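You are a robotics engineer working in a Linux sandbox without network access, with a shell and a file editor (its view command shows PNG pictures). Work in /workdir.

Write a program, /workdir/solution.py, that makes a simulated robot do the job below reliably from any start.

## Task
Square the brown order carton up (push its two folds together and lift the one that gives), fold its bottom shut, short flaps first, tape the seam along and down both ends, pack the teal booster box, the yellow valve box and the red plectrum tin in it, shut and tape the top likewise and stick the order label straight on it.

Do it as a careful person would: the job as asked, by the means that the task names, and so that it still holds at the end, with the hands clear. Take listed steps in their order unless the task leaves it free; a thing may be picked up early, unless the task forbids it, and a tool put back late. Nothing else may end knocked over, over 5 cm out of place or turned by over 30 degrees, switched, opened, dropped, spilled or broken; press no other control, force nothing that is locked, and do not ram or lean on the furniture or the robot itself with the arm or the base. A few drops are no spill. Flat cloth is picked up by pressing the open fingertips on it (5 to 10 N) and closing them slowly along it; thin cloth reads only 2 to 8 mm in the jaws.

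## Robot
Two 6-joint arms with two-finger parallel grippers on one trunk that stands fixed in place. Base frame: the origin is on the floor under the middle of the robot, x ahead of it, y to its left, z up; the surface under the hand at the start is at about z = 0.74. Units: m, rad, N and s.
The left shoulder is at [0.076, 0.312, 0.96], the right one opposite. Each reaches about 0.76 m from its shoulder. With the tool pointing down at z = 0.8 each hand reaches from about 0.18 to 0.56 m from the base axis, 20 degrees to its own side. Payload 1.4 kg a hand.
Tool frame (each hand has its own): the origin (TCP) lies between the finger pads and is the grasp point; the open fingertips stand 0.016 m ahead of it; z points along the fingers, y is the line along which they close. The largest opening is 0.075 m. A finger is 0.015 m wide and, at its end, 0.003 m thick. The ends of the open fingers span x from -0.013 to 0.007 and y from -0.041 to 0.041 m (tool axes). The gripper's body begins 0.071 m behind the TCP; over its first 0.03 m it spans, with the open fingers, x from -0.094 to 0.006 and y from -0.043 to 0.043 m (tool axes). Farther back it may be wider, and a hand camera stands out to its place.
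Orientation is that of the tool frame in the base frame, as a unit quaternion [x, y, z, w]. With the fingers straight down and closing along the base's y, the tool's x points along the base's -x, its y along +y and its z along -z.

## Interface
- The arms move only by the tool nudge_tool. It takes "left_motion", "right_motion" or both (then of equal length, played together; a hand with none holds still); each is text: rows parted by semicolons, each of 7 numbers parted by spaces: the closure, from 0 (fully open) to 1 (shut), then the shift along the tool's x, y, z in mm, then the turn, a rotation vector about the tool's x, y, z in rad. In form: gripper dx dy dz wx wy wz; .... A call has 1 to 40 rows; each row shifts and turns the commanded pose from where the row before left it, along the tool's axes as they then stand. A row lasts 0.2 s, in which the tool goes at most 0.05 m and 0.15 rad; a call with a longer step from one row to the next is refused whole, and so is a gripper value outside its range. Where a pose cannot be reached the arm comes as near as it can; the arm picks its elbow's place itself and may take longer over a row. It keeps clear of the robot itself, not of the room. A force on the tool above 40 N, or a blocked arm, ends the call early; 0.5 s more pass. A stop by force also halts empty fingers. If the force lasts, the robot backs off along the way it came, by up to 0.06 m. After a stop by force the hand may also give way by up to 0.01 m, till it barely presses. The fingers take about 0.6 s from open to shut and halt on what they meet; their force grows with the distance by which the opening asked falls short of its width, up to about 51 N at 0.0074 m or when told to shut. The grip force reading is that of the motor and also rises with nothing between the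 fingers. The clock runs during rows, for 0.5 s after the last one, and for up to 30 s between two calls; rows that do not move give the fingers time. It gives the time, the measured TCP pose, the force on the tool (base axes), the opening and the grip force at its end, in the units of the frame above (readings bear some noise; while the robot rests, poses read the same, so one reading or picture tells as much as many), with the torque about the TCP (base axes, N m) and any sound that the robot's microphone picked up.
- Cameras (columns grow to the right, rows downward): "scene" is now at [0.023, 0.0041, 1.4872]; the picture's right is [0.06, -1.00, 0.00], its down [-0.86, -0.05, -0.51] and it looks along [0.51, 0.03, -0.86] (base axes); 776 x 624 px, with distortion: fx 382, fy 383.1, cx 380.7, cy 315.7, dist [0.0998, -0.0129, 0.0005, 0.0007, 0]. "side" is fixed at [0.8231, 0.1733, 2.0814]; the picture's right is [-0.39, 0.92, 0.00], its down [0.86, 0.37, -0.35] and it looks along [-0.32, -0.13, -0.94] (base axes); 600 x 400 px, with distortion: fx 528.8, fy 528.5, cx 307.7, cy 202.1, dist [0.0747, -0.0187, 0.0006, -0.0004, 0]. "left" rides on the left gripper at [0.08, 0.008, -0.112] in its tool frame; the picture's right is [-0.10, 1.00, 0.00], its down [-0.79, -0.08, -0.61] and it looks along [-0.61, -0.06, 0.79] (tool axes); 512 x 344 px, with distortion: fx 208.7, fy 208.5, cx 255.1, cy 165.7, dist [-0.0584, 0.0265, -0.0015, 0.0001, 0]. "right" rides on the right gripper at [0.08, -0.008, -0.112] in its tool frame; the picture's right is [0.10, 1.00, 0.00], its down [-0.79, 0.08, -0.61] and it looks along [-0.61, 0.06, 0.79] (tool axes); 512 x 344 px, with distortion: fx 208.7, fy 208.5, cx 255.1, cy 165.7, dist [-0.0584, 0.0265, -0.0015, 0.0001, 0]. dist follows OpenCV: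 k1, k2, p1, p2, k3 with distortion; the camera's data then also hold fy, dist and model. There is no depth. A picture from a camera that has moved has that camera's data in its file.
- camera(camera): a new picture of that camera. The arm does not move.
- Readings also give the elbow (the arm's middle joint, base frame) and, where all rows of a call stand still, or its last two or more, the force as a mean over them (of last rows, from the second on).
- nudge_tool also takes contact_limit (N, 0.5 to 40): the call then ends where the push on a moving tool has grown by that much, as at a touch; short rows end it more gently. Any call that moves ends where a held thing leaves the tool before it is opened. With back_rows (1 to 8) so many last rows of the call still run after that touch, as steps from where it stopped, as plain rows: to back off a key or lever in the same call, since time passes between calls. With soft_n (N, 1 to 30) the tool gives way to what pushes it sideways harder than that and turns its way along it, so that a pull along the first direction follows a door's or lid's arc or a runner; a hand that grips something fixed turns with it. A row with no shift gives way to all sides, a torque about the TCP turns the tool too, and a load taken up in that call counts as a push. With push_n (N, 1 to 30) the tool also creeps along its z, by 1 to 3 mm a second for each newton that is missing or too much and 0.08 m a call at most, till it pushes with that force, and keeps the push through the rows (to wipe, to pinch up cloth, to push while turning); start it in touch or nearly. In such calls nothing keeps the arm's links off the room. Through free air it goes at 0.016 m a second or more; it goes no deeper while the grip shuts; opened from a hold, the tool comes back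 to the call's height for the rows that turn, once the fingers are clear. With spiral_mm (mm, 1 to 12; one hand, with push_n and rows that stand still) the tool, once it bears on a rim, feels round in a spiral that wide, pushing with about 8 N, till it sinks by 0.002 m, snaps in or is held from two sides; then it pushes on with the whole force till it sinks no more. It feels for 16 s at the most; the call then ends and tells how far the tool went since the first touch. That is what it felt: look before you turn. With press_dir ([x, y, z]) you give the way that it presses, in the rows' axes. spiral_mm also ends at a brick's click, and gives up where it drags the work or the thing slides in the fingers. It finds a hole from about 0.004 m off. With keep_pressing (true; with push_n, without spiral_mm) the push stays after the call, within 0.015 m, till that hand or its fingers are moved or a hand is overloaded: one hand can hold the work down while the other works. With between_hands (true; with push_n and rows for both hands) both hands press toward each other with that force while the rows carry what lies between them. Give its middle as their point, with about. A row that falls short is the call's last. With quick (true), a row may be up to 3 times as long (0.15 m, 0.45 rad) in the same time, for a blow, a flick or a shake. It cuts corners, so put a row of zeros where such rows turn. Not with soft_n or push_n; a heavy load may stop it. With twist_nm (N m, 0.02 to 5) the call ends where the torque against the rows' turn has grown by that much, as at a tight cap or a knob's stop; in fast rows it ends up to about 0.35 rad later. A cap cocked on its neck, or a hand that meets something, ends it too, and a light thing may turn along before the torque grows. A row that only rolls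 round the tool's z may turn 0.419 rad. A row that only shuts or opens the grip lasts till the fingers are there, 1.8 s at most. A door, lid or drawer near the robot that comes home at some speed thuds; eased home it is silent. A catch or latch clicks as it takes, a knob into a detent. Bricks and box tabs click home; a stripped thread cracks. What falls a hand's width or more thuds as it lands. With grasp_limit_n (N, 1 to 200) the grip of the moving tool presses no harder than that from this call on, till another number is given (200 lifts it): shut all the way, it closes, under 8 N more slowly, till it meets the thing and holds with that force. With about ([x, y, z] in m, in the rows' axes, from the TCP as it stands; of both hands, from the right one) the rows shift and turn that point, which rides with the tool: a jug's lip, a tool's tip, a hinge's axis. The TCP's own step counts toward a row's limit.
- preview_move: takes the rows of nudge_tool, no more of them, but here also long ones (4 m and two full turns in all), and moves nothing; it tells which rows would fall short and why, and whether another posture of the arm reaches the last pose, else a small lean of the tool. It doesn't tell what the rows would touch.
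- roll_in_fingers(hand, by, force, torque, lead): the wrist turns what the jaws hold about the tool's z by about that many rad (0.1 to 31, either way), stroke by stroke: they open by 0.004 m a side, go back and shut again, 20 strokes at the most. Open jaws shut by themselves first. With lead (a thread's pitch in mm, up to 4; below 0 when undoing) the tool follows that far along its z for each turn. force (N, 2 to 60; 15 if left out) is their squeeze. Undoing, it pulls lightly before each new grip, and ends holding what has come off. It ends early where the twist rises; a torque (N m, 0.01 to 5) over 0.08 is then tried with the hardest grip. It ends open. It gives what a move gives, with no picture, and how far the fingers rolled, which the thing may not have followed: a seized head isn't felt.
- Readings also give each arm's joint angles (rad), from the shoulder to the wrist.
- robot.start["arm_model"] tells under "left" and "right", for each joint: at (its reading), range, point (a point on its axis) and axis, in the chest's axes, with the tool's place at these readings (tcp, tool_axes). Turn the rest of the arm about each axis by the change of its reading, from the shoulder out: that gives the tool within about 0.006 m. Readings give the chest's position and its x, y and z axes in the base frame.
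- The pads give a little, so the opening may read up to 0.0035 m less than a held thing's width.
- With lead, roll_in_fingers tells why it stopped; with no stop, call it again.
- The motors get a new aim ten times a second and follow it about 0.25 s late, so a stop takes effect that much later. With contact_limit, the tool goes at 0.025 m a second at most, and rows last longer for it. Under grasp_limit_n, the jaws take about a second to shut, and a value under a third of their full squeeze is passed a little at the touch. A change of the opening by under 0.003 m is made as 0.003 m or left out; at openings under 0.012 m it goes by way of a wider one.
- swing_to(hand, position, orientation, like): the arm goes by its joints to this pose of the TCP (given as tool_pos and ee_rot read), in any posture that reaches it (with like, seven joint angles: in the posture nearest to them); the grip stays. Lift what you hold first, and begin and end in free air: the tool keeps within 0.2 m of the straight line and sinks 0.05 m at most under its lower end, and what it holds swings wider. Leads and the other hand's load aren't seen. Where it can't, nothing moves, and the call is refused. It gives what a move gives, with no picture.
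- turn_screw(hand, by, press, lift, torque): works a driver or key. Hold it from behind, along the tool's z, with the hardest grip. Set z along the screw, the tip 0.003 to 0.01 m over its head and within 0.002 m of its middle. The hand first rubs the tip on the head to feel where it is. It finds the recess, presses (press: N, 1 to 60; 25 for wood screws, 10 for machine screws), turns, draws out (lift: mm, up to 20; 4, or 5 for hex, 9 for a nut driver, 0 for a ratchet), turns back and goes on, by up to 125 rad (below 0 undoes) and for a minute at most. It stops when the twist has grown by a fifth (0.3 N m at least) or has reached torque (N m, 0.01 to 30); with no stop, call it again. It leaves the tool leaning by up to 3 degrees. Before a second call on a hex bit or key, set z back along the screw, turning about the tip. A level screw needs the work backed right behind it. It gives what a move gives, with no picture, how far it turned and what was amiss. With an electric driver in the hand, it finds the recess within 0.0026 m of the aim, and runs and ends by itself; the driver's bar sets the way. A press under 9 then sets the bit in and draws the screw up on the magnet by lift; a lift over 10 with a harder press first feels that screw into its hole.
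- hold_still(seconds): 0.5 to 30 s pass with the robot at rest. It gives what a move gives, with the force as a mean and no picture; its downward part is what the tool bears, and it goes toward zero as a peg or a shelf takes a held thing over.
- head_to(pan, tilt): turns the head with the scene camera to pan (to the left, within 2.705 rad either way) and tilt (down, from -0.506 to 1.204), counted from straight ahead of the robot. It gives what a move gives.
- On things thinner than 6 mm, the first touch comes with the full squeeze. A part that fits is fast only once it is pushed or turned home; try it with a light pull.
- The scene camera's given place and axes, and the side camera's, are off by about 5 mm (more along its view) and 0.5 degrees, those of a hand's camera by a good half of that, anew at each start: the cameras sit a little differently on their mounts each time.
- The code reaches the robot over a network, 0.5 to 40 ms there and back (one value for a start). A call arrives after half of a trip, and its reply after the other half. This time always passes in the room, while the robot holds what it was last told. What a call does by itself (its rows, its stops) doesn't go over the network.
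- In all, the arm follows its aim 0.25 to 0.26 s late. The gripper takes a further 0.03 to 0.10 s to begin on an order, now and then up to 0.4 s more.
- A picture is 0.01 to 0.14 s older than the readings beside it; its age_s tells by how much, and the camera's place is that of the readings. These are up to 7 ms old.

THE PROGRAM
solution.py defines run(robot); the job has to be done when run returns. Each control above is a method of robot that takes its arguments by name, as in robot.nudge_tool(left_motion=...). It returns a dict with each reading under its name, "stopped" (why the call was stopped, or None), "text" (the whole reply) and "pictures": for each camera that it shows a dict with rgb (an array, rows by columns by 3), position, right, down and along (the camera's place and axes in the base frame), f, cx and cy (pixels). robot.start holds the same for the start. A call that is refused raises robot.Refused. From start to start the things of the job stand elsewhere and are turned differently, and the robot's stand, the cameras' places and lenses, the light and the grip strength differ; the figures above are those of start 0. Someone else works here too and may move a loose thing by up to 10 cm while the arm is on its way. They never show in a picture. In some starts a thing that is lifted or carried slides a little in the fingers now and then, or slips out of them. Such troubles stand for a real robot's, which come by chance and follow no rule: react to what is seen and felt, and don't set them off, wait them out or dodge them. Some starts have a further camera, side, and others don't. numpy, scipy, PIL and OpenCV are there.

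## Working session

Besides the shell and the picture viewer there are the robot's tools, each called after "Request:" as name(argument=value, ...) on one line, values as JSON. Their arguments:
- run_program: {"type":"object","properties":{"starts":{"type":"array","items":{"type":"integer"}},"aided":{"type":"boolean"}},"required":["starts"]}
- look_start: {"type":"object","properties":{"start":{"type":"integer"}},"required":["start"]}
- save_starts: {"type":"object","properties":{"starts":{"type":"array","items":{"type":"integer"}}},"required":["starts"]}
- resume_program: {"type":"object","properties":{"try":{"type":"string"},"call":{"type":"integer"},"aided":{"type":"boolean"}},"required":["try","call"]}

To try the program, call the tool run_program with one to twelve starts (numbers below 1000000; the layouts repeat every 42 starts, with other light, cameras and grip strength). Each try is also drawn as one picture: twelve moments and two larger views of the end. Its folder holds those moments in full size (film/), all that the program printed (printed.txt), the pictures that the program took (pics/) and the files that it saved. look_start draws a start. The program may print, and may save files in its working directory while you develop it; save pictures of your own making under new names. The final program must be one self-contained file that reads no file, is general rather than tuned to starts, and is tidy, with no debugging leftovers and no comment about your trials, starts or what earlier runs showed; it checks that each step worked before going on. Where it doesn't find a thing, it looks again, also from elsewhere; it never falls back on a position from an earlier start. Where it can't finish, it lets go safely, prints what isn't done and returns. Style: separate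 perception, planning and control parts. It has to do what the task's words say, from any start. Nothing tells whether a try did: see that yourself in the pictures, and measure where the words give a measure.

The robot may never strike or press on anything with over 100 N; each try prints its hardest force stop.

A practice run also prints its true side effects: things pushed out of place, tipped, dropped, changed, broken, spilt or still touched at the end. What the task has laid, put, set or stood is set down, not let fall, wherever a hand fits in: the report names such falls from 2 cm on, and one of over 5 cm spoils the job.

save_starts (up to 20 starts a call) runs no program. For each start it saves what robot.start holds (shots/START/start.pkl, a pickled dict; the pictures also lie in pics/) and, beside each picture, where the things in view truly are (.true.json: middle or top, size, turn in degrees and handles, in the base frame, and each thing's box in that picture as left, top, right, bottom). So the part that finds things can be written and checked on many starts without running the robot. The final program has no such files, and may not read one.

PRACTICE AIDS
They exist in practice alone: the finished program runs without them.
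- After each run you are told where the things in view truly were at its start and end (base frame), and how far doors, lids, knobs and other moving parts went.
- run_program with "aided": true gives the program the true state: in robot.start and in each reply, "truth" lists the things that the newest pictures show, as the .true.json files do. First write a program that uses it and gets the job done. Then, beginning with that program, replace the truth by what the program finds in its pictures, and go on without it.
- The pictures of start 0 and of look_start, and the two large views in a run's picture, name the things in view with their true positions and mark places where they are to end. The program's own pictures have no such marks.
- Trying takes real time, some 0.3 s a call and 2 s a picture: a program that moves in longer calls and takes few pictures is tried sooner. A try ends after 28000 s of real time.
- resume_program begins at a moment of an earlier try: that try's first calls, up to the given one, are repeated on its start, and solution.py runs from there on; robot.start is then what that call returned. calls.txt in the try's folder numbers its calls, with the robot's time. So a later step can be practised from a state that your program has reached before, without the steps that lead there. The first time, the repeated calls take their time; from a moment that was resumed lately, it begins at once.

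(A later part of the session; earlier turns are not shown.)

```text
truly, at the end (base frame, m): brown order carton middle [0.221, -0.272, 0.866], turned -72.0 degrees; teal booster box middle [0.353, 0.25, 0.765], turned -90.0 degrees; brown order carton inside top [0.294, -0.248, 0.911], turned -72.0 degrees; yellow valve box middle [0.436, 0.25, 0.764], turned -90.0 degrees; red plectrum tin middle [0.518, 0.25, 0.755], turned -90.0 degrees; order label middle [0.625, -0.191, 0.815], turned -72.0 degrees; brown order carton right bottom flap middle [0.332, -0.374, 0.951], turned to -1.3 degrees (shut 90.0, open 0.0); brown order carton front bottom flap middle [0.222, -0.272, 0.955], turned to 0.4 degrees (shut 90.0, open 0.0); brown order carton right wall middle [0.332, -0.373, 0.866], turned to 75.5 degrees (shut 90.0, open 0.0); brown order carton back bottom flap middle [0.378, -0.261, 0.955], turned to -4.5 degrees (shut 90.0, open 0.0); brown order carton right top flap middle [0.332, -0.372, 0.782], turned to 1.5 degrees (shut 90.0, open 0.0); brown order carton back wall middle [0.375, -0.262, 0.866], turned to 104.5 degrees (shut 90.0, open 0.0); brown order carton left bottom flap middle [0.264, -0.161, 0.951], turned to 1.3 degrees (shut 90.0, open 0.0); brown order carton front top flap middle [0.222, -0.272, 0.778], turned to 0.1 degrees (shut 90.0, open 0.0); cress seedling middle [0.2, -0.72, 0.913], turned 80.0 degrees; kitchen scale tare button middle [0.494, 0.545, 0.899], slid to -0.0 (shut 0.0, open 0.002)
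truly, parts that move: brown order carton back bottom flap turns from 90 (shut) to 0 (open) degrees: 0 at the start, -15.2 to 0 on the way, -4.5 at the end; brown order carton back wall turns from 90 (shut) to 0 (open) degrees: 178 at the start, 45 to 178 on the way, 104.5 at the end; brown order carton front bottom flap turns from 90 (shut) to 0 (open) degrees: 0 at the start, -9 to 2.7 on the way, 0.4 at the end; brown order carton left bottom flap turns from 90 (shut) to 0 (open) degrees: 0 at the start, -0.1 to 10.6 on the way, 1.3 at the end; brown order carton left wall turns from 90 (shut) to 0 (open) degrees: 2 at the start, 2 to 135 on the way, 75.5 at the end; brown order carton back top flap turns from 90 (shut) to 0 (open) degrees: 0 at the start, -0.3 to 3.8 on the way, 1.2 at the end; brown order carton front top flap turns from 90 (shut) to 0 (open) degrees: 0 at the start, -2.9 to 0.6 on the way, 0.1 at the end; brown order carton left top flap turns from 90 (shut) to 0 (open) degrees: 0 at the start, 0 to 3.6 on the way, 1.1 at the end
3:    > carton FAILED the carton is not to be seen []
3:    RETRY 365.6 the carton is not to be seen
3:    > carton FAILED the carton is not to be seen []
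3:    RETRY 517.4 the carton is not to be seen
3:    > carton FAILED the carton is not to be seen []
3:    RETRY 558.3 the carton is not to be seen
3:    > carton FAILED the carton is not to be seen []
3:    RETRY 598.2 the carton is not to be seen
3:    > carton FAILED the carton is not to be seen []
3:    RETRY 639.2 the carton is not to be seen
3: FAILED 3:folding the short flaps of the bottom the carton is not to be seen

start 10: the program ran to its end; ended at 455 s after 275 calls; force stops 0; side effects: mo carton front bottom is still touched; mo carton right bottom is still touched; picture: runs/082_start10/film.png
truly, at the start (base frame, m): brown order carton middle [0.471, -0.12, 0.742], turned -85.0 degrees; teal booster box middle [0.568, 0.137, 0.765], turned 92.0 degrees; brown order carton inside top [0.427, -0.124, 0.818], turned -85.0 degrees; yellow valve box middle [0.485, 0.134, 0.764], turned 92.0 degrees; red plectrum tin middle [0.403, 0.131, 0.755], turned 92.0 degrees; order label middle [0.732, -0.306, 0.815], turned -68.0 degrees; brown order carton back bottom flap middle [0.396, -0.277, 0.751], turned to 0.0 degrees (shut 90.0, open 0.0); brown order carton front bottom flap middle [0.383, -0.128, 0.742], turned to 0.0 degrees (shut 90.0, open 0.0); brown order carton left bottom flap middle [0.384, -0.093, 0.748], turned to 0.0 degrees (shut 90.0, open 0.0); brown order carton back wall middle [0.485, -0.269, 0.751], turned to 178.0 degrees (shut 90.0, open 0.0); brown order carton left wall middle [0.468, -0.085, 0.748], turned to 2.0 degrees (shut 90.0, open 0.0); kitchen scale tare button middle [0.594, 0.445, 0.899], slid to -0.0 (shut 0.0, open 0.002); brown order carton back top flap middle [0.573, -0.262, 0.751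], turned to 0.0 degrees (shut 90.0, open 0.0); brown order carton front top flap middle [0.56, -0.112, 0.742], turned to 0.0 degrees (shut 90.0, open 0.0); brown order carton left top flap middle [0.553, -0.078, 0.748], turned to 0.0 degrees (shut 90.0, open 0.0); red tape gun middle [0.558, -0.48, 0.769], turned -1.0 degrees
truly, at the end (base frame, m): brown order carton middle [0.302, -0.435, 0.915], turned -171.0 degrees; teal booster box middle [0.568, 0.137, 0.765], turned 92.0 degrees; yellow valve box middle [0.485, 0.134, 0.764], turned 92.0 degrees; red plectrum tin middle [0.403, 0.131, 0.755], turned 92.0 degrees; order label middle [0.732, -0.306, 0.815], turned -68.0 degrees; brown order carton front bottom flap middle [0.319, -0.462, 0.998], turned to -2.6 degrees (shut 90.0, open 0.0); brown order carton right bottom flap middle [0.188, -0.549, 0.992], turned to -2.0 degrees (shut 90.0, open 0.0); brown order carton right wall middle [0.172, -0.522, 0.913], turned to 68.8 degrees (shut 90.0, open 0.0); brown order carton back bottom flap middle [0.279, -0.61, 0.955], turned to -6.5 degrees (shut 90.0, open 0.0); brown order carton back wall middle [0.261, -0.578, 0.874], turned to 111.2 degrees (shut 90.0, open 0.0); brown order carton front top flap middle [0.284, -0.406, 0.833], turned to -0.7 degrees (shut 90.0, open 0.0); brown order carton left bottom flap middle [0.406, -0.518, 0.956], turned to 2.2 degrees (shut 90.0, open 0.0); brown order carton right top flap middle [0.157, -0.495, 0.834], turned to 1.4 degrees (shut 90.0, open 0.0); brown order carton left wall middle [0.391, -0.491, 0.877], turned to 68.8 degrees (shut 90.0, open 0.0); brown order carton back top flap middle [0.244, -0.549, 0.792], turned to 0.2 degrees (shut 90.0, open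 0.0); brown order carton left top flap middle [0.374, -0.463, 0.799], turned to 0.9 degrees (shut 90.0, open 0.0)
truly, parts that move: brown order carton back bottom flap turns from 90 (shut) to 0 (open) degrees: 0 at the start, -17.4 to 0 on the way, -6.5 at the end; brown order carton front bottom flap turns from 90 (shut) to 0 (open) degrees: 0 at the start, -10.5 to 0.1 on the way, -2.6 at the end; brown order carton left bottom flap turns from 90 (shut) to 0 (open) degrees: 0 at the start, 0 to 7 on the way, 2.2 at the end; brown order carton back wall turns from 90 (shut) to 0 (open) degrees: 178 at the start, 45 to 178 on the way, 111.2 at the end; brown order carton left wall turns from 90 (shut) to 0 (open) degrees: 2 at the start, 2 to 135 on the way, 68.8 at the end; kitchen scale tare button slides from 0 (shut) to 2 (open) mm: -0 at the start, -0 to -0 on the way, -0 at the end; brown order carton back top flap turns from 90 (shut) to 0 (open) degrees: 0 at the start, -0.9 to 4.1 on the way, 0.2 at the end; brown order carton front top flap turns from 90 (shut) to 0 (open) degrees: 0 at the start, -3.7 to 3.6 on the way, -0.7 at the end
3:    > carton FAILED the carton is not to be seen []
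3:    RETRY 265.0 the carton is not to be seen
3:    > carton FAILED the carton is not to be seen []
3:    RETRY 302.8 the carton is not to be seen
3:    > carton FAILED the carton is not to be seen []
3:    RETRY 342.0 the carton is not to be seen
3:    > carton FAILED the carton is not to be seen []
3:    RETRY 383.0 the carton is not to be seen
3:    > carton FAILED the carton is not to be seen []
3:    RETRY 416.7 the carton is not to be seen
3: FAILED 3:folding the short flaps of the bottom the carton is not to be seen

start 11: the program crashed; ended at 1214 s after 1111 calls; force stops 0; side effects: none; picture: runs/082_start11/film.png
truly, at the start (base frame, m): brown order carton middle [0.331, -0.045, 0.742], turned -95.0 degrees; teal booster box middle [0.303, 0.25, 0.765], turned -90.0 degrees; brown order carton inside top [0.287, -0.041, 0.818], turned -95.0 degrees; yellow valve box middle [0.386, 0.25, 0.764], turned -90.0 degrees; red plectrum tin middle [0.468, 0.25, 0.755], turned -90.0 degrees; order label middle [0.527, -0.242, 0.815], turned -105.0 degrees; brown order carton left wall middle [0.334, -0.01, 0.748], turned to 2.0 degrees (shut 90.0, open 0.0); kitchen scale tare button middle [0.444, 0.545, 0.899], slid to -0.0 (shut 0.0, open 0.002); brown order carton front bottom flap middle [0.242, -0.037, 0.742], turned to 0.0 degrees (shut 90.0, open 0.0); brown order carton left bottom flap middle [0.249, -0.003, 0.748], turned to 0.0 degrees (shut 90.0, open 0.0); brown order carton back wall middle [0.319, -0.194, 0.751], turned to 178.0 degrees (shut 90.0, open 0.0); brown order carton front top flap middle [0.42, -0.052, 0.742], turned to 0.0 degrees (shut 90.0, open 0.0); brown order carton left top flap middle [0.419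, -0.017, 0.748], turned to 0.0 degrees (shut 90.0, open 0.0); brown order carton back bottom flap middle [0.23, -0.187, 0.751], turned to 0.0 degrees (shut 90.0, open 0.0); brown order carton back top flap middle [0.407, -0.201, 0.751], turned to 0.0 degrees (shut 90.0, open 0.0); kitchen scale middle [0.53, 0.6, 0.889], turned -90.0 degrees
truly, at the end (base frame, m): brown order carton middle [0.375, -0.079, 0.792], turned 149.0 degrees; teal booster box middle [0.407, 0.028, 0.767], turned -32.0 degrees; brown order carton inside top [0.415, -0.014, 0.748], turned 149.0 degrees; yellow valve box middle [0.352, -0.028, 0.767], turned -28.0 degrees; red plectrum tin middle [0.443, -0.069, 0.758], turned 148.0 degrees; order label middle [0.4, -0.037, 0.845], turned -119.0 degrees; kitchen scale tare button middle [0.444, 0.545, 0.899], slid to -0.0 (shut 0.0, open 0.002); cress seedling middle [0.15, -0.72, 0.913], turned 80.0 degrees; red tape gun middle [0.395, -0.402, 0.769], turned -1.0 degrees; kitchen scale middle [0.53, 0.6, 0.889], turned -90.0 degrees; order tray middle [0.385, 0.25, 0.746], turned -90.0 degrees; heated propagator warmth selector middle [0.35, -0.821, 0.894], turned to 0.0 degrees (shut 0.0, open 150.0); heated propagator lamp switch middle [0.43, -0.814, 0.885], turned to -0.0 degrees (shut 0.0, open 48.0); label feeder middle [0.552, -0.249, 0.777], turned -105.0 degrees
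truly, parts that move: brown order carton left wall turns from 90 (shut) to 0 (open) degrees: 2 at the start, 2 to 135 on the way, 88.3 at the end; kitchen scale tare button slides from 0 (shut) to 2 (open) mm: -0 at the start, -0 to -0 on the way, -0 at the end; brown order carton front bottom flap turns from 90 (shut) to 0 (open) degrees: 0 at the start, -2 to 90.4 on the way, 90 at the end; brown order carton left bottom flap turns from 90 (shut) to 0 (open) degrees: 0 at the start, 0 to 150.2 on the way, 89.7 at the end; brown order carton back wall turns from 90 (shut) to 0 (open) degrees: 178 at the start, 45 to 178 on the way, 91.7 at the end; brown order carton front top flap turns from 90 (shut) to 0 (open) degrees: 0 at the start, -1.3 to 90.5 on the way, 90.3 at the end; brown order carton left top flap turns from 90 (shut) to 0 (open) degrees: 0 at the start, 0 to 155.9 on the way, 93.8 at the end; brown order carton back bottom flap turns from 90 (shut) to 0 (open) degrees: 0 at the start, -17 to 90.4 on the way, 90 at the end
1:    RETRY 142.7 the fingertip slipped over the fold
6:    RETRY 617.6 the carton did not swing round
14 END 1211.3 real 2431
Traceback (most recent call last):
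  File "solution.py", line 2314, in run
    finally: pickle.dump(LOG,open('log.pkl','wb'))
             ~~~~~~~~~~~^^^^^^^^^^^^^^^^^^^^^^^^^^
_pickle.PicklingError: Can't pickle <class '<run_path>.Shape'>: import of module '<run_path>' failed

start 17: the program ran to its end; ended at 522 s after 330 calls; force stops 0; side effects: none; picture: runs/082_start17/film.png
truly, at the start (base frame, m): brown order carton middle [0.381, 0.087, 0.742], turned -98.0 degrees; teal booster box middle [0.244, 0.318, 0.765], turned -94.0 degrees; brown order carton inside top [0.337, 0.093, 0.818], turned -98.0 degrees; yellow valve box middle [0.327, 0.313, 0.764], turned -94.0 degrees; red plectrum tin middle [0.409, 0.308, 0.755], turned -94.0 degrees; order label middle [0.598, -0.185, 0.815], turned -65.0 degrees; brown order carton back bottom flap middle [0.272, -0.049, 0.751], turned to 0.0 degrees (shut 90.0, open 0.0); order tray middle [0.326, 0.313, 0.746], turned -94.0 degrees; brown order carton back wall middle [0.36, -0.061, 0.751], turned to 178.0 degrees (shut 90.0, open 0.0); brown order carton left bottom flap middle [0.301, 0.133, 0.748], turned to 0.0 degrees (shut 90.0, open 0.0); brown order carton front bottom flap middle [0.293, 0.099, 0.742], turned to 0.0 degrees (shut 90.0, open 0.0); brown order carton left wall middle [0.386, 0.122, 0.748], turned to 2.0 degrees (shut 90.0, open 0.0); brown order carton back top flap middle [0.448, -0.074, 0.751], turned to 0.0 degrees (shut 90.0, open 0.0); brown order carton front top flap middle [0.469, 0.075, 0.742], turned to 0.0 degrees (shut 90.0, open 0.0); brown order carton left top flap middle [0.47, 0.11, 0.748], turned to 0.0 degrees (shut 90.0, open 0.0); kitchen scale tare button middle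 [0.444, 0.595, 0.899], slid to -0.0 (shut 0.0, open 0.002)
truly, at the end (base frame, m): brown order carton middle [0.347, -0.237, 0.904], turned -41.0 degrees; teal booster box middle [0.244, 0.318, 0.765], turned -94.0 degrees; brown order carton inside top [0.4, -0.17, 0.925], turned -41.0 degrees; yellow valve box middle [0.327, 0.313, 0.764], turned -94.0 degrees; red plectrum tin middle [0.409, 0.308, 0.755], turned -94.0 degrees; order label middle [0.598, -0.185, 0.815], turned -65.0 degrees; brown order carton front bottom flap middle [0.352, -0.21, 0.988], turned to 0.1 degrees (shut 90.0, open 0.0); cress seedling middle [0.15, -0.67, 0.913], turned 80.0 degrees; brown order carton front top flap middle [0.341, -0.265, 0.82], turned to 0.6 degrees (shut 90.0, open 0.0); kitchen scale tare button middle [0.444, 0.595, 0.899], slid to -0.0 (shut 0.0, open 0.002); order tray middle [0.326, 0.313, 0.746], turned -94.0 degrees; red tape gun middle [0.396, -0.357, 0.769], turned 0.0 degrees; brown order carton right wall middle [0.5, -0.284, 0.909], turned to 63.2 degrees (shut 90.0, open 0.0); brown order carton right bottom flap middle [0.505, -0.257, 0.989], turned to 1.5 degrees (shut 90.0, open 0.0); brown order carton right top flap middle [0.495, -0.311, 0.828], turned to -0.3 degrees (shut 90.0, open 0.0); brown order carton left wall middle [0.335, -0.138, 0.872], turned to 63.2 degrees (shut 90.0, open 0.0)
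truly, parts that move: brown order carton back bottom flap turns from 90 (shut) to 0 (open) degrees: 0 at the start, -15.4 to 0 on the way, -5 at the end; brown order carton back wall turns from 90 (shut) to 0 (open) degrees: 178 at the start, 45 to 178 on the way, 107.1 at the end; brown order carton left bottom flap turns from 90 (shut) to 0 (open) degrees: 0 at the start, 0 to 11.4 on the way, 1 at the end; brown order carton front bottom flap turns from 90 (shut) to 0 (open) degrees: 0 at the start, -10.8 to 0.6 on the way, 0.1 at the end; brown order carton left wall turns from 90 (shut) to 0 (open) degrees: 2 at the start, 2 to 135 on the way, 63.2 at the end; brown order carton back top flap turns from 90 (shut) to 0 (open) degrees: 0 at the start, -1 to 4.1 on the way, 0.8 at the end; brown order carton front top flap turns from 90 (shut) to 0 (open) degrees: 0 at the start, -4.7 to 3.9 on the way, 0.6 at the end; brown order carton left top flap turns from 90 (shut) to 0 (open) degrees: 0 at the start, 0 to 4.1 on the way, 1 at the end
3:    RETRY 257.6 stopped in row 5 (right hand): the held thing left the tool; the commanded pose is now the measured one
3:    RETRY 399.9 the hand missed the flap
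3:    RETRY 435.1 the hand missed the flap
3:    > carton FAILED the carton is not to be seen []
3:    RETRY 446.3 the carton is not to be seen
3:    > carton FAILED the carton is not to be seen []
3:    RETRY 483.4 the carton is not to be seen
3: FAILED 3:folding the short flaps of the bottom the carton is not to be seen

start 20: the program ran to its end; ended at 467 s after 269 calls; force stops 0; side effects: mo carton right bottom is still touched; mo carton right top is still touched; mo carton front bottom is still touched; picture: runs/082_start20/film.png
truly, at the start (base frame, m): brown order carton middle [0.361, 0.001, 0.742], turned -89.0 degrees; teal booster box middle [0.365, 0.31, 0.765], turned -96.0 degrees; brown order carton inside top [0.316, 0.0, 0.818], turned -89.0 degrees; yellow valve box middle [0.448, 0.302, 0.764], turned -96.0 degrees; red plectrum tin middle [0.53, 0.294, 0.755], turned -96.0 degrees; order label middle [0.636, -0.255, 0.815], turned -94.0 degrees; brown order carton back wall middle [0.364, -0.149, 0.751], turned to 178.0 degrees (shut 90.0, open 0.0); brown order carton back bottom flap middle [0.275, -0.15, 0.751], turned to 0.0 degrees (shut 90.0, open 0.0); brown order carton front bottom flap middle [0.272, -0.001, 0.742], turned to 0.0 degrees (shut 90.0, open 0.0); brown order carton left wall middle [0.36, 0.036, 0.748], turned to 2.0 degrees (shut 90.0, open 0.0); brown order carton left bottom flap middle [0.275, 0.035, 0.748], turned to 0.0 degrees (shut 90.0, open 0.0); brown order carton back top flap middle [0.453, -0.147, 0.751], turned to 0.0 degrees (shut 90.0, open 0.0); brown order carton front top flap middle [0.449, 0.003, 0.742], turned to 0.0 degrees (shut 90.0, open 0.0); brown order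 carton left top flap middle [0.445, 0.038, 0.748], turned to 0.0 degrees (shut 90.0, open 0.0); kitchen scale tare button middle [0.494, 0.545, 0.899], slid to -0.0 (shut 0.0, open 0.002); kitchen scale middle [0.58, 0.6, 0.889], turned -90.0 degrees
truly, at the end (base frame, m): brown order carton middle [0.287, -0.375, 0.929], turned -157.0 degrees; teal booster box middle [0.365, 0.31, 0.765], turned -96.0 degrees; yellow valve box middle [0.448, 0.302, 0.764], turned -96.0 degrees; red plectrum tin middle [0.53, 0.294, 0.755], turned -96.0 degrees; order label middle [0.636, -0.255, 0.815], turned -94.0 degrees; brown order carton front bottom flap middle [0.305, -0.419, 1.004], turned to -2.4 degrees (shut 90.0, open 0.0); brown order carton right bottom flap middle [0.211, -0.525, 0.958], turned to -5.1 degrees (shut 90.0, open 0.0); brown order carton right wall middle [0.196, -0.481, 0.887], turned to 80.1 degrees (shut 90.0, open 0.0); brown order carton back bottom flap middle [0.332, -0.55, 0.917], turned to -5.7 degrees (shut 90.0, open 0.0); brown order carton left bottom flap middle [0.42, -0.439, 0.958], turned to 1.1 degrees (shut 90.0, open 0.0); brown order carton front top flap middle [0.268, -0.33, 0.855], turned to -1.0 degrees (shut 90.0, open 0.0); brown order carton back wall middle [0.312, -0.502, 0.845], turned to 99.9 degrees (shut 90.0, open 0.0); brown order carton right top flap middle [0.18, -0.438, 0.816], turned to 1.7 degrees (shut 90.0, open 0.0); brown order carton left wall middle [0.403, -0.396, 0.887], turned to 80.1 degrees (shut 90.0, open 0.0); brown order carton back top flap middle [0.293, -0.456, 0.772], turned to 1.9 degrees (shut 90.0, open 0.0); brown order carton left top flap middle [0.385, -0.353, 0.816], turned to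 0.9 degrees (shut 90.0, open 0.0)
truly, parts that move: brown order carton back wall turns from 90 (shut) to 0 (open) degrees: 178 at the start, 45 to 178 on the way, 99.9 at the end; brown order carton back bottom flap turns from 90 (shut) to 0 (open) degrees: 0 at the start, -15.1 to 0 on the way, -5.7 at the end; brown order carton front bottom flap turns from 90 (shut) to 0 (open) degrees: 0 at the start, -8.7 to 0.5 on the way, -2.4 at the end; brown order carton left wall turns from 90 (shut) to 0 (open) degrees: 2 at the start, 2 to 135 on the way, 80.1 at the end; brown order carton left bottom flap turns from 90 (shut) to 0 (open) degrees: 0 at the start, 0 to 11.3 on the way, 1.1 at the end; brown order carton back top flap turns from 90 (shut) to 0 (open) degrees: 0 at the start, -0.2 to 4.4 on the way, 1.9 at the end; brown order carton front top flap turns from 90 (shut) to 0 (open) degrees: 0 at the start, -5 to 1.4 on the way, -1 at the end; brown order carton left top flap turns from 90 (shut) to 0 (open) degrees: 0 at the start, 0 to 1.5 on the way, 0.9 at the end
3:    > carton FAILED the carton is not to be seen []
3:    RETRY 262.4 the carton is not to be seen
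3:    > carton FAILED the carton is not to be seen []
3:    RETRY 302.1 the carton is not to be seen
3:    > carton FAILED the carton is not to be seen []
3:    RETRY 344.0 the carton is not to be seen
3:    > carton FAILED the carton is not to be seen []
3:    RETRY 386.2 the carton is not to be seen
3:    > carton FAILED the carton is not to be seen []
3:    RETRY 424.4 the carton is not to be seen
3: FAILED 3:folding the short flaps of the bottom the carton is not to be seen

start 31: the program ran to its end; ended at 514 s after 311 calls; force stops 0; side effects: mo carton is still touched; picture: runs/082_start31/film.png
truly, at the start (base frame, m): brown order carton middle [0.515, 0.04, 0.742], turned -90.0 degrees; teal booster box middle [0.416, 0.326, 0.765], turned -92.0 degrees; brown order carton inside top [0.47, 0.04, 0.818], turned -90.0 degrees; yellow valve box middle [0.499, 0.324, 0.764], turned -92.0 degrees; red plectrum tin middle [0.581, 0.322, 0.755], turned -92.0 degrees; order label middle [0.719, -0.2, 0.815], turned -90.0 degrees; brown order carton back bottom flap middle [0.426, -0.11, 0.751], turned to 0.0 degrees (shut 90.0, open 0.0); brown order carton right bottom flap middle [0.43, -0.145, 0.744], turned to -0.0 degrees (shut 90.0, open 0.0); brown order carton front bottom flap middle [0.426, 0.04, 0.742], turned to 0.0 degrees (shut 90.0, open 0.0); brown order carton left bottom flap middle [0.43, 0.075, 0.748], turned to 0.0 degrees (shut 90.0, open 0.0); brown order carton back wall middle [0.515, -0.11, 0.751], turned to 178.0 degrees (shut 90.0, open 0.0); brown order carton right wall middle [0.515, -0.145, 0.744], turned to 2.0 degrees (shut 90.0, open 0.0); brown order carton left wall middle [0.515, 0.075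, 0.748], turned to 2.0 degrees (shut 90.0, open 0.0); brown order carton back top flap middle [0.604, -0.11, 0.751], turned to 0.0 degrees (shut 90.0, open 0.0); brown order carton right top flap middle [0.6, -0.145, 0.744], turned to -0.0 degrees (shut 90.0, open 0.0); brown order carton front top flap middle [0.604, 0.04, 0.742], turned to 0.0 degrees (shut 90.0, open 0.0)
truly, at the end (base frame, m): brown order carton middle [0.21, -0.293, 0.827], turned -106.0 degrees; teal booster box middle [0.416, 0.326, 0.765], turned -92.0 degrees; brown order carton inside top [0.259, -0.316, 0.898], turned -106.0 degrees; yellow valve box middle [0.499, 0.324, 0.764], turned -92.0 degrees; red plectrum tin middle [0.581, 0.322, 0.755], turned -92.0 degrees; order label middle [0.719, -0.2, 0.815], turned -90.0 degrees; brown order carton back bottom flap middle [0.292, -0.38, 0.961], turned to -4.7 degrees (shut 90.0, open 0.0); brown order carton right bottom flap middle [0.202, -0.444, 0.917], turned to -1.2 degrees (shut 90.0, open 0.0); brown order carton back wall middle [0.326, -0.379, 0.879], turned to 107.7 degrees (shut 90.0, open 0.0); brown order carton right wall middle [0.237, -0.443, 0.84], turned to 72.3 degrees (shut 90.0, open 0.0); brown order carton front bottom flap middle [0.173, -0.293, 0.908], turned to -0.5 degrees (shut 90.0, open 0.0); brown order carton left bottom flap middle [0.263, -0.23, 0.944], turned to 1.0 degrees (shut 90.0, open 0.0); cress seedling middle [0.3, -0.67, 0.913], turned 80.0 degrees; brown order carton right top flap middle [0.272, -0.443, 0.762], turned to 0.4 degrees (shut 90.0, open 0.0); brown order carton back top flap middle [0.361, -0.379, 0.797], turned to 1.0 degrees (shut 90.0, open 0.0); brown order carton left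 wall middle [0.298, -0.23, 0.867], turned to 72.3 degrees (shut 90.0, open 0.0)
truly, parts that move: brown order carton back bottom flap turns from 90 (shut) to 0 (open) degrees: 0 at the start, -12.8 to 0 on the way, -4.7 at the end; brown order carton right bottom flap turns from 90 (shut) to 0 (open) degrees: -0 at the start, -1.4 to 10.3 on the way, -1.2 at the end; brown order carton front bottom flap turns from 90 (shut) to 0 (open) degrees: 0 at the start, -9.1 to 1.5 on the way, -0.5 at the end; brown order carton left bottom flap turns from 90 (shut) to 0 (open) degrees: 0 at the start, 0 to 8.5 on the way, 1 at the end; brown order carton back wall turns from 90 (shut) to 0 (open) degrees: 178 at the start, 45 to 178 on the way, 107.7 at the end; brown order carton right wall turns from 90 (shut) to 0 (open) degrees: 2 at the start, 2 to 135 on the way, 72.3 at the end; brown order carton left wall turns from 90 (shut) to 0 (open) degrees: 2 at the start, 2 to 135 on the way, 72.3 at the end; brown order carton back top flap turns from 90 (shut) to 0 (open) degrees: 0 at the start, -5 to 11.7 on the way, 1 at the end
3:    RETRY 259.1 stopped in row 8 (left hand): the held thing left the tool; the commanded pose is now the measured one
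3:    > carton FAILED the carton is not to be seen []
3:    RETRY 342.1 the carton is not to be seen
3:    > carton FAILED the carton is not to be seen []
3:    RETRY 385.7 the carton is not to be seen
3:    > carton FAILED the carton is not to be seen []
3:    RETRY 426.6 the carton is not to be seen
3:    > carton FAILED the carton is not to be seen []
3:    RETRY 470.6 the carton is not to be seen
3: FAILED 3:folding the short flaps of the bottom the carton is not to be seen

start 41: the program ran to its end; ended at 595 s after 353 calls; force stops 0; side effects: none; picture: runs/082_start41/film.png
truly, at the start (base frame, m): brown order carton middle [0.53, 0.091, 0.742], turned -96.0 degrees; teal booster box middle [0.47, 0.311, 0.765], turned -60.0 degrees; brown order carton inside top [0.485, 0.095, 0.818], turned -96.0 degrees; yellow valve box middle [0.542, 0.351, 0.764], turned -60.0 degrees; red plectrum tin middle [0.613, 0.392, 0.755], turned -60.0 degrees; order label middle [0.762, -0.123, 0.815], turned -105.0 degrees; brown order carton back bottom flap middle [0.425, -0.049, 0.751], turned to 0.0 degrees (shut 90.0, open 0.0); brown order carton right bottom flap middle [0.425, -0.084, 0.744], turned to -0.0 degrees (shut 90.0, open 0.0); brown order carton left bottom flap middle [0.449, 0.135, 0.748], turned to 0.0 degrees (shut 90.0, open 0.0); brown order carton front bottom flap middle [0.442, 0.1, 0.742], turned to 0.0 degrees (shut 90.0, open 0.0); brown order carton back wall middle [0.514, -0.058, 0.751], turned to 178.0 degrees (shut 90.0, open 0.0); order tray middle [0.541, 0.351, 0.746], turned -61.0 degrees; brown order carton left wall middle [0.534, 0.126, 0.748], turned to 2.0 degrees (shut 90.0, open 0.0); brown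 order carton back top flap middle [0.602, -0.068, 0.751], turned to 0.0 degrees (shut 90.0, open 0.0); brown order carton left top flap middle [0.618, 0.116, 0.748], turned to 0.0 degrees (shut 90.0, open 0.0); brown order carton front top flap middle [0.618, 0.081, 0.742], turned to 0.0 degrees (shut 90.0, open 0.0)
truly, at the end (base frame, m): brown order carton middle [0.393, -0.049, 0.866], turned -38.0 degrees; teal booster box middle [0.47, 0.311, 0.765], turned -60.0 degrees; brown order carton inside top [0.44, 0.012, 0.911], turned -38.0 degrees; yellow valve box middle [0.542, 0.351, 0.764], turned -60.0 degrees; red plectrum tin middle [0.613, 0.392, 0.755], turned -60.0 degrees; order label middle [0.762, -0.123, 0.815], turned -105.0 degrees; cress seedling middle [0.35, -0.62, 0.913], turned 80.0 degrees; moisture meter middle [0.019, -0.618, 0.873], turned 170.0 degrees; order tray middle [0.541, 0.351, 0.746], turned -61.0 degrees; brown order carton front bottom flap middle [0.393, -0.049, 0.955], turned to 1.0 degrees (shut 90.0, open 0.0); brown order carton left bottom flap middle [0.378, 0.044, 0.951], turned to 1.1 degrees (shut 90.0, open 0.0); heated propagator warmth selector middle [0.55, -0.721, 0.894], turned to 0.0 degrees (shut 0.0, open 150.0)
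truly, parts that move: brown order carton back bottom flap turns from 90 (shut) to 0 (open) degrees: 0 at the start, -14.1 to 2.5 on the way, -2.2 at the end; brown order carton right bottom flap turns from 90 (shut) to 0 (open) degrees: -0 at the start, -0.4 to 6.2 on the way, 1.2 at the end; brown order carton left bottom flap turns from 90 (shut) to 0 (open) degrees: 0 at the start, -3.4 to 5.8 on the way, 1.1 at the end; brown order carton front bottom flap turns from 90 (shut) to 0 (open) degrees: 0 at the start, -1.9 to 6.4 on the way, 1 at the end; brown order carton back wall turns from 90 (shut) to 0 (open) degrees: 178 at the start, 45 to 178 on the way, 124.8 at the end; brown order carton left wall turns from 90 (shut) to 0 (open) degrees: 2 at the start, 2 to 135 on the way, 55.2 at the end; brown order carton back top flap turns from 90 (shut) to 0 (open) degrees: 0 at the start, -0.3 to 0.6 on the way, 0.1 at the end; brown order carton left top flap turns from 90 (shut) to 0 (open) degrees: 0 at the start, 0 to 1.9 on the way, 1.1 at the end
3:    RETRY 309.8 the hand missed the flap
3:    > carton FAILED the carton is not to be seen []
3:    RETRY 317.8 the carton is not to be seen
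3:    > carton FAILED the carton is not to be seen []
3:    RETRY 360.0 the carton is not to be seen
3:    > carton FAILED the carton is not to be seen []
3:    RETRY 398.0 the carton is not to be seen
3:    RETRY 586.5 the hand missed the flap
3: FAILED 3:folding the short flaps of the bottom the hand missed the flap
```

```bash
cd /workdir; grep -h "misreading" runs/082_start*/detail.txt | cut -c1-140; for s in 2 3 7 10 17 20 31 41 0; do echo "== $s"; awk '/^2:/,/^4:/' runs/082_start$s/detail.txt | grep -v "carton_stands\|carton_has_moved" | cut -c1-150 | head -9; done
```

```text
   > misreading 53.4 left 0.729 [ 0.7 -0.  -0.4  0.4  2.2 -0.5] [ 1.  2. -3.] [ 1.  5. -7.]
   > misreading 100.2 right 0.701 [ 0.1 -0.7  0.8  3.9  0.2 -2.2] [-2.  0. -2.] [-1.  2. -4.]
   > misreading 50.8 left 0.779 [ 0.2 -0.1  0.3  0.9  1.1  0. ] [-0.  1. -2.] [-1.  2.  3.]
   > misreading 99.2 right 0.697 [-0.4  0.3 -0.8 -2.5 -1.2  1.6] [-0. -0. -3.] [-0.  2. -0.]
   > misreading 53.1 left 0.798 [ 0.1 -0.1 -0.3 -1.7 -1.  -0.7] [ 2.  7. -4.] [ 2. -0. -1.]
   > misreading 98.1 right 0.706 [-0.2 -0.2 -0.1  2.7  1.1 -2.9] [-3.  2. -1.] [-1. -1. -8.]
   > misreading 53.8 left 0.714 [-0.4  0.  -0.8 -3.1 -1.5 -2.3] [ 0.  4. -5.] [ 3.  2. -4.]
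   > misreading 101.0 right 0.634 [-0.6 -0.2 -0.2 -1.7 -1.1 -0.1] [-1. -2. -3.] [ 1.  3. -4.]
   > misreading 51.4 left 0.718 [-0.9  0.4 -0.2  2.2 -3.   1.5] [ 0.  2. -3.] [-1. -0. -3.]
   > misreading 99.6 right 0.682 [-0.6  0.2  0.5  1.6 -0.2  0.5] [-2.  1.  1.] [1. 1. 0.]
   > misreading 51.4 left 0.694 [ 0.3 -0.   0.3 -1.2  1.6 -0.3] [ 1.  4. -2.] [-1.  2.  4.]
   > misreading 99.1 right 0.721 [-0.1  0.1 -0.   3.   0.5  0.5] [-3.  2.  1.] [-1.  3. -6.]
   > misreading 53.2 left 0.696 [-0.1 -0.3 -0.1  3.5 -1.1  0.4] [ 1.  2. -2.] [ 3. -1.  1.]
   > misreading 100.5 right 0.641 [ 0.5  0.1 -0.   1.8  1.9  1.2] [ 1. -1. -1.] [-2.  0. -0.]
   > misreading 53.8 left 0.727 [ 0.3 -0.4  0.1  2.8 -1.2  2.6] [2. 1. 1.] [ 3. -2.  4.]
   > misreading 100.0 right 0.686 [-0.5  0.4  0.2 -2.2 -0.6  1.1] [-2.  1.  1.] [-1.  3. -1.]
   > misreading 50.0 left 0.729 [-0.4 -0.1 -0.5  0.7 -1.3 -2.2] [-1.  4. -1.] [ 0.  2. -5.]
   > misreading 96.6 right 0.727 [-0.5 -0.5 -0.1 -4.2 -0.4 -0.3] [-1. -2. -3.] [-0.  2. -5.]
   > misreading 56.3 left 0.802 [ 0.4 -0.  -0.1 -0.5  2.5 -2.4] [-1.  3. -2.] [0. 2. 3.]
   > misreading 101.8 right 0.762 [-0.3 -0.6  0.9  2.5 -0.5 -2.5] [ 0. -0. -1.] [ 3.  4. -3.]
   > misreading 55.0 left 0.775 [ 0.  -0.2 -0.1 -0.3  1.1  2.3] [-0.  2. -1.] [ 2.  0. -1.]
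   > misreading 102.5 right 0.744 [ 0.4 -0.7 -0.7 -2.1  1.4 -2. ] [ 0. -2. -3.] [-1.  2. -3.]
   > misreading 55.7 left 0.647 [-0.2  0.4  0.3  0.8 -0.6 -3.2] [ 1.  4. -3.] [-1.  1.  4.]
   > misreading 100.9 right 0.721 [-0.2  0.3 -0.6 -2.  -0.1 -2.4] [ 1. -3. -2.] [2. 2. 1.]
== 2
2:standing the carton on end 320.6 real 656
   > tube 320.6 [410  26] -92 a 92 err [-1  2] -0.0 92.1 sup 0.83
   width 0.0028
   pinch 339.7 [0.401, 0.03, 0.749] -92.0 5 bb=-16 lw=91 miss [-1  1  3] [ 2  6 13] F [ 1  0 -3] [ 0  0 -1]
   > carton 354.2 [402  42] -95 0 0 -3 0 err [-1  2] -0.6 90 lw=89 sup 0.88
3:folding the short flaps of the bottom 354.2 real 728
  ! reach left -0.029 [-0.058  0.363  1.34   1.565  0.618 -1.809] t 354.2
   left 371.1 [0.346, 0.013, 0.866] -52.0 90 bb=-10 lb=5 lw=49 miss [1 6 2] [4 0 2] F [ 0 -2 -8] [0 0 0]
   right 378.8 [0.363, 0.057, 0.866] -51.0 90 bb=-6 bt=3 fb=-6 ft=-3 lw=49 rb=4 miss [-1 -6  1] [11  9 25] F [0 1 0] [  1   2 -10]
== 3
2:standing the carton on end 163.5 real 349
   > tube 163.5 [371  -6] -94 a 93 err [-1  0] -0.3 92.2 sup 0.87
   width 0.0026
   pinch 182.0 [0.359, 0.0, 0.75] -94.0 6 bb=-14 lw=91 miss [-2  1  1] [ 3  4 12] F [ 0  0 -1] [ 0  0 -2]
   > carton 196.0 [399  37] -94 3 0 -3 0 err [0 2] -0.6 90 lw=88 sup 0.89
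3:folding the short flaps of the bottom 196.0 real 409
  ! reach left -0.014 [-0.041  0.346  1.358  1.55   0.624 -1.751] t 196.0
   right 212.7 [0.321, 0.065, 0.866] -51.0 90 bb=-5 lw=49 rb=7 miss [ 1  0 -1] [-2 -8 -5] F [0 0 0] [ 0  1 -4]
   left 220.3 [0.305, -0.006, 0.866] -38.0 90 bb=-5 lb=4 lw=47 miss [-9  7 -5] [5 5 4] F [ 1 -1 -5] [-1 -1  1]
== 7
2:standing the carton on end 180.0 real 403
   width 0.0026
   pinch 197.5 [0.388, -0.015, 0.75] -97.0 6 bb=-15 lw=91 miss [-4  2  4] [ 3  5 12] F [ 1  0 -3] [ 0  0 -1]
   > carton 211.2 [404   1] -95 0 0 -3 0 err [-2  2] 0.0 90 lw=88 sup 0.86
3:folding the short flaps of the bottom 211.2 real 458
   left 230.1 [0.348, -0.028, 0.866] -52.0 90 bb=-9 lb=5 lw=49 miss [2 3 9] [ 2  2 -2] F [ 1 -2 -8] [0 0 0]
   right 237.7 [0.363, 0.02, 0.866] -52.0 90 bb=-5 bt=4 fb=-6 ft=-3 lw=48 rb=4 miss [-1 -4 -1] [11  7 27] F [0 1 1] [  1   2 -11]
   started 241.7 [0.352, -0.023, 0.881] -60.0 96 bb=-5 fb=-4 lw=65 miss [-1  2 -1] [ 0 -1  2] F [ 0 -1  0] [ 1  1 -2]
   deep 245.1 [0.362, 0.004, 0.866] -44.0 90 bb=-10 fb=-8 ft=-3 lb=10 lw=31 rb=8 miss [-9 12 22] [23 12 46] F [  3   2 -17] [  1  -3 -19]
== 10
2:standing the carton on end 183.0 real 428
  ! reach right -0.016 [ 0.269 -0.335  3.07  -0.718  0.783 -1.361] t 199.0
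   width 0.0025
   pinch 202.9 [0.435, -0.127, 0.75] -91.0 6 bb=-17 ft=4 lw=89 miss [-1  1  1] [ 3 -1 10] F [ 0  0 -1] [ 3  4 -3]
   > carton 216.5 [436 -95] -99 0 0 -3 0 err [-2  1] 0.1 90 bb=-8 sup 0.87
3:folding the short flaps of the bottom 216.5 real 490
   left 233.5 [0.379, -0.126, 0.866] -56.0 90 bb=-9 lb=5 lw=49 miss [-3  5 -3] [ 1  1 -1] F [ 0 -1 -5] [0 0 0]
   right 241.0 [0.401, -0.078, 0.866] -56.0 90 bb=-8 bt=4 fb=-7 ft=-4 lw=49 rb=4 miss [ 0 -4  1] [13  4 19] F [0 1 0] [  1   2 -11]
   started 244.9 [0.387, -0.12, 0.883] -66.0 97 bb=-8 fb=-5 lw=62 miss [-2 -4  7] [-1  1 -1] F [ 0  0 -1] [ 0  0 -1]
== 17
2:standing the carton on end 183.6 real 418
   > tube 183.6 [388  29] -93 a 94 sup 0.85
   width 0.0027
   pinch 200.9 None None None bb=-15 ft=4 lw=92 miss [1 2 4] [ 3  7 12] F [ 1  1 -3] [-2 -2 -1]
   > carton 215.5 [403  11] -95 0 0 -3 0 err [-2  2] -0.9 90 lw=88 sup 0.87
3:folding the short flaps of the bottom 215.5 real 479
   left 231.8 [0.348, -0.023, 0.866] -52.0 90 bb=-8 lb=5 lw=48 miss [-3  3 -4] [3 1 1] F [ 1 -1 -4] [-1  0  0]
   right 239.5 [0.36, 0.02, 0.866] -50.0 90 bb=-6 bt=4 fb=-7 ft=-3 lw=52 rb=5 miss [ 0 -4  1] [10  7 25] F [0 1 1] [  1   3 -11]
   started 243.5 [0.345, -0.026, 0.88] -56.0 96 bb=-6 fb=-5 lw=66 miss [-1 -1 -1] [-1  0  2] F [1 0 0] [ 1  1 -2]
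== 20
2:standing the carton on end 179.5 real 381
   > tube 179.5 [425  31] -90 a 91 err [0 3] -0.4 92.1 sup 0.88
   width 0.0027
   pinch 197.4 [0.413, 0.034, 0.751] -91.0 7 bb=-15 lw=90 miss [0 3 3] [ 3  3 13] F [ 0  0 -2] [ 0  0 -1]
   > carton 211.6 [409 -15] -95 0 0 -3 0 err [-1  2] -0.2 90 lw=88 sup 0.87
3:folding the short flaps of the bottom 211.6 real 444
   left 229.1 [0.352, -0.045, 0.866] -54.0 90 bb=-7 lb=6 lw=49 miss [-5  6 -3] [ 0  1 -2] F [ 0 -1 -5] [0 0 0]
   right 236.7 [0.37, -0.003, 0.866] -53.0 90 bb=-6 bt=4 fb=-6 ft=-3 lw=52 rb=4 miss [ 0 -3 -1] [14  7 24] F [0 1 1] [  1   2 -11]
   started 240.8 [0.35, -0.048, 0.884] -59.0 97 bb=-6 fb=-4 lw=67 miss [0 0 0] [-1  0  4] F [ 0  0 -1] [ 1  1 -2]
== 31
2:standing the carton on end 184.2 real 380
   width 0.0027
   pinch 203.4 None None None bb=-13 ft=4 lw=91 miss [0 1 1] [ 5  3 16] F [ 0  0 -1] [-1 -1 -1]
   > carton 217.0 [424 -13] -101 3 0 -3 0 err [-3  2] -0.2 90 lw=88 sup 0.89
3:folding the short flaps of the bottom 217.0 real 439
  ! reach left -0.053 [ 0.087  0.573  1.032  1.589  0.605 -1.759] t 217.0
   right 233.1 [0.344, 0.025, 0.866] -55.0 90 bb=-5 lw=46 rb=6 miss [-1 -2 -5] [-2 -9 -6] F [0 1 2] [ 0  1 -4]
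   left 240.7 [0.329, -0.036, 0.866] -49.0 90 bb=-9 bt=-5 ft=4 lb=5 lw=49 miss [-4 -3 26] [4 3 3] F [  2  -3 -15] [-1 -1  1]
   started 244.6 [0.34, -0.018, 0.866] -56.0 90 bb=-4 lw=70 miss [ 3 -4  8] [3 1 4] F [ 0  0 -2] [ 0  1 -2]
== 41
2:standing the carton on end 182.0 real 395
   width 0.0025
   pinch 202.1 [0.439, 0.019, 0.754] -87.0 7 bb=-14 lw=91 miss [-1  1  0] [ 4  2 14] F [0 0 0] [ 0  1 -2]
   > carton 216.2 [473 -28] -105 3 0 -3 0 err [-2  2] -0.1 90  sup 0.88
3:folding the short flaps of the bottom 216.2 real 452
   > carton 216.2 [472 -28] -105 3 0 -3 0 err [-2  2] -0.1 90  sup 0.87
  ! reach left -0.094 [ 0.103  0.807  0.662  1.63   0.57  -1.851] t 216.2
  ! reach left -0.017 [ 0.111  0.788  0.766  1.553  0.575 -1.837] t 226.9
   right 233.1 [0.394, 0.016, 0.866] -60.0 90 bb=-6 lw=46 rb=6 miss [-1 -2  6] [-2 -9 -7] F [ 1 -1 -1] [ 0  1 -3]
== 0
2:standing the carton on end 182.2 real 378
   width 0.0026
   pinch 201.6 [0.411, 0.005, 0.753] -90.0 7 bb=-14 lw=91 miss [-2  2  3] [ 5  3 13] F [ 1  0 -2] [-1 -1 -2]
   > carton 215.6 [412   1] -96 0 0 -3 0 err [0 2] -0.4 90 lw=90 sup 0.85
3:folding the short flaps of the bottom 215.6 real 440
  ! reach left -0.03 [ 0.062  0.472  1.173  1.566  0.63  -1.657] t 215.6
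   left 232.2 [0.334, 0.01, 0.866] -96.0 90 bb=-5 lb=79 lw=89 rb=3 miss [-1 -5  2] [0 0 0] F [ 0  0 -5] [ 0  1 -1]
   right 239.7 [0.335, 0.006, 0.866] -95.0 90 bb=-5 lb=39 lw=89 rb=75 miss [-1 -2 -2] [-1  3  6] F [0 1 1] [ 1  0 -6]
   started 243.8 [0.336, 0.01, 0.866] -95.0 90 bb=-5 lb=39 lw=87 rb=37 miss [-4 -2 -5] [1 2 2] F [0 1 1] [ 0  0 -1]
```

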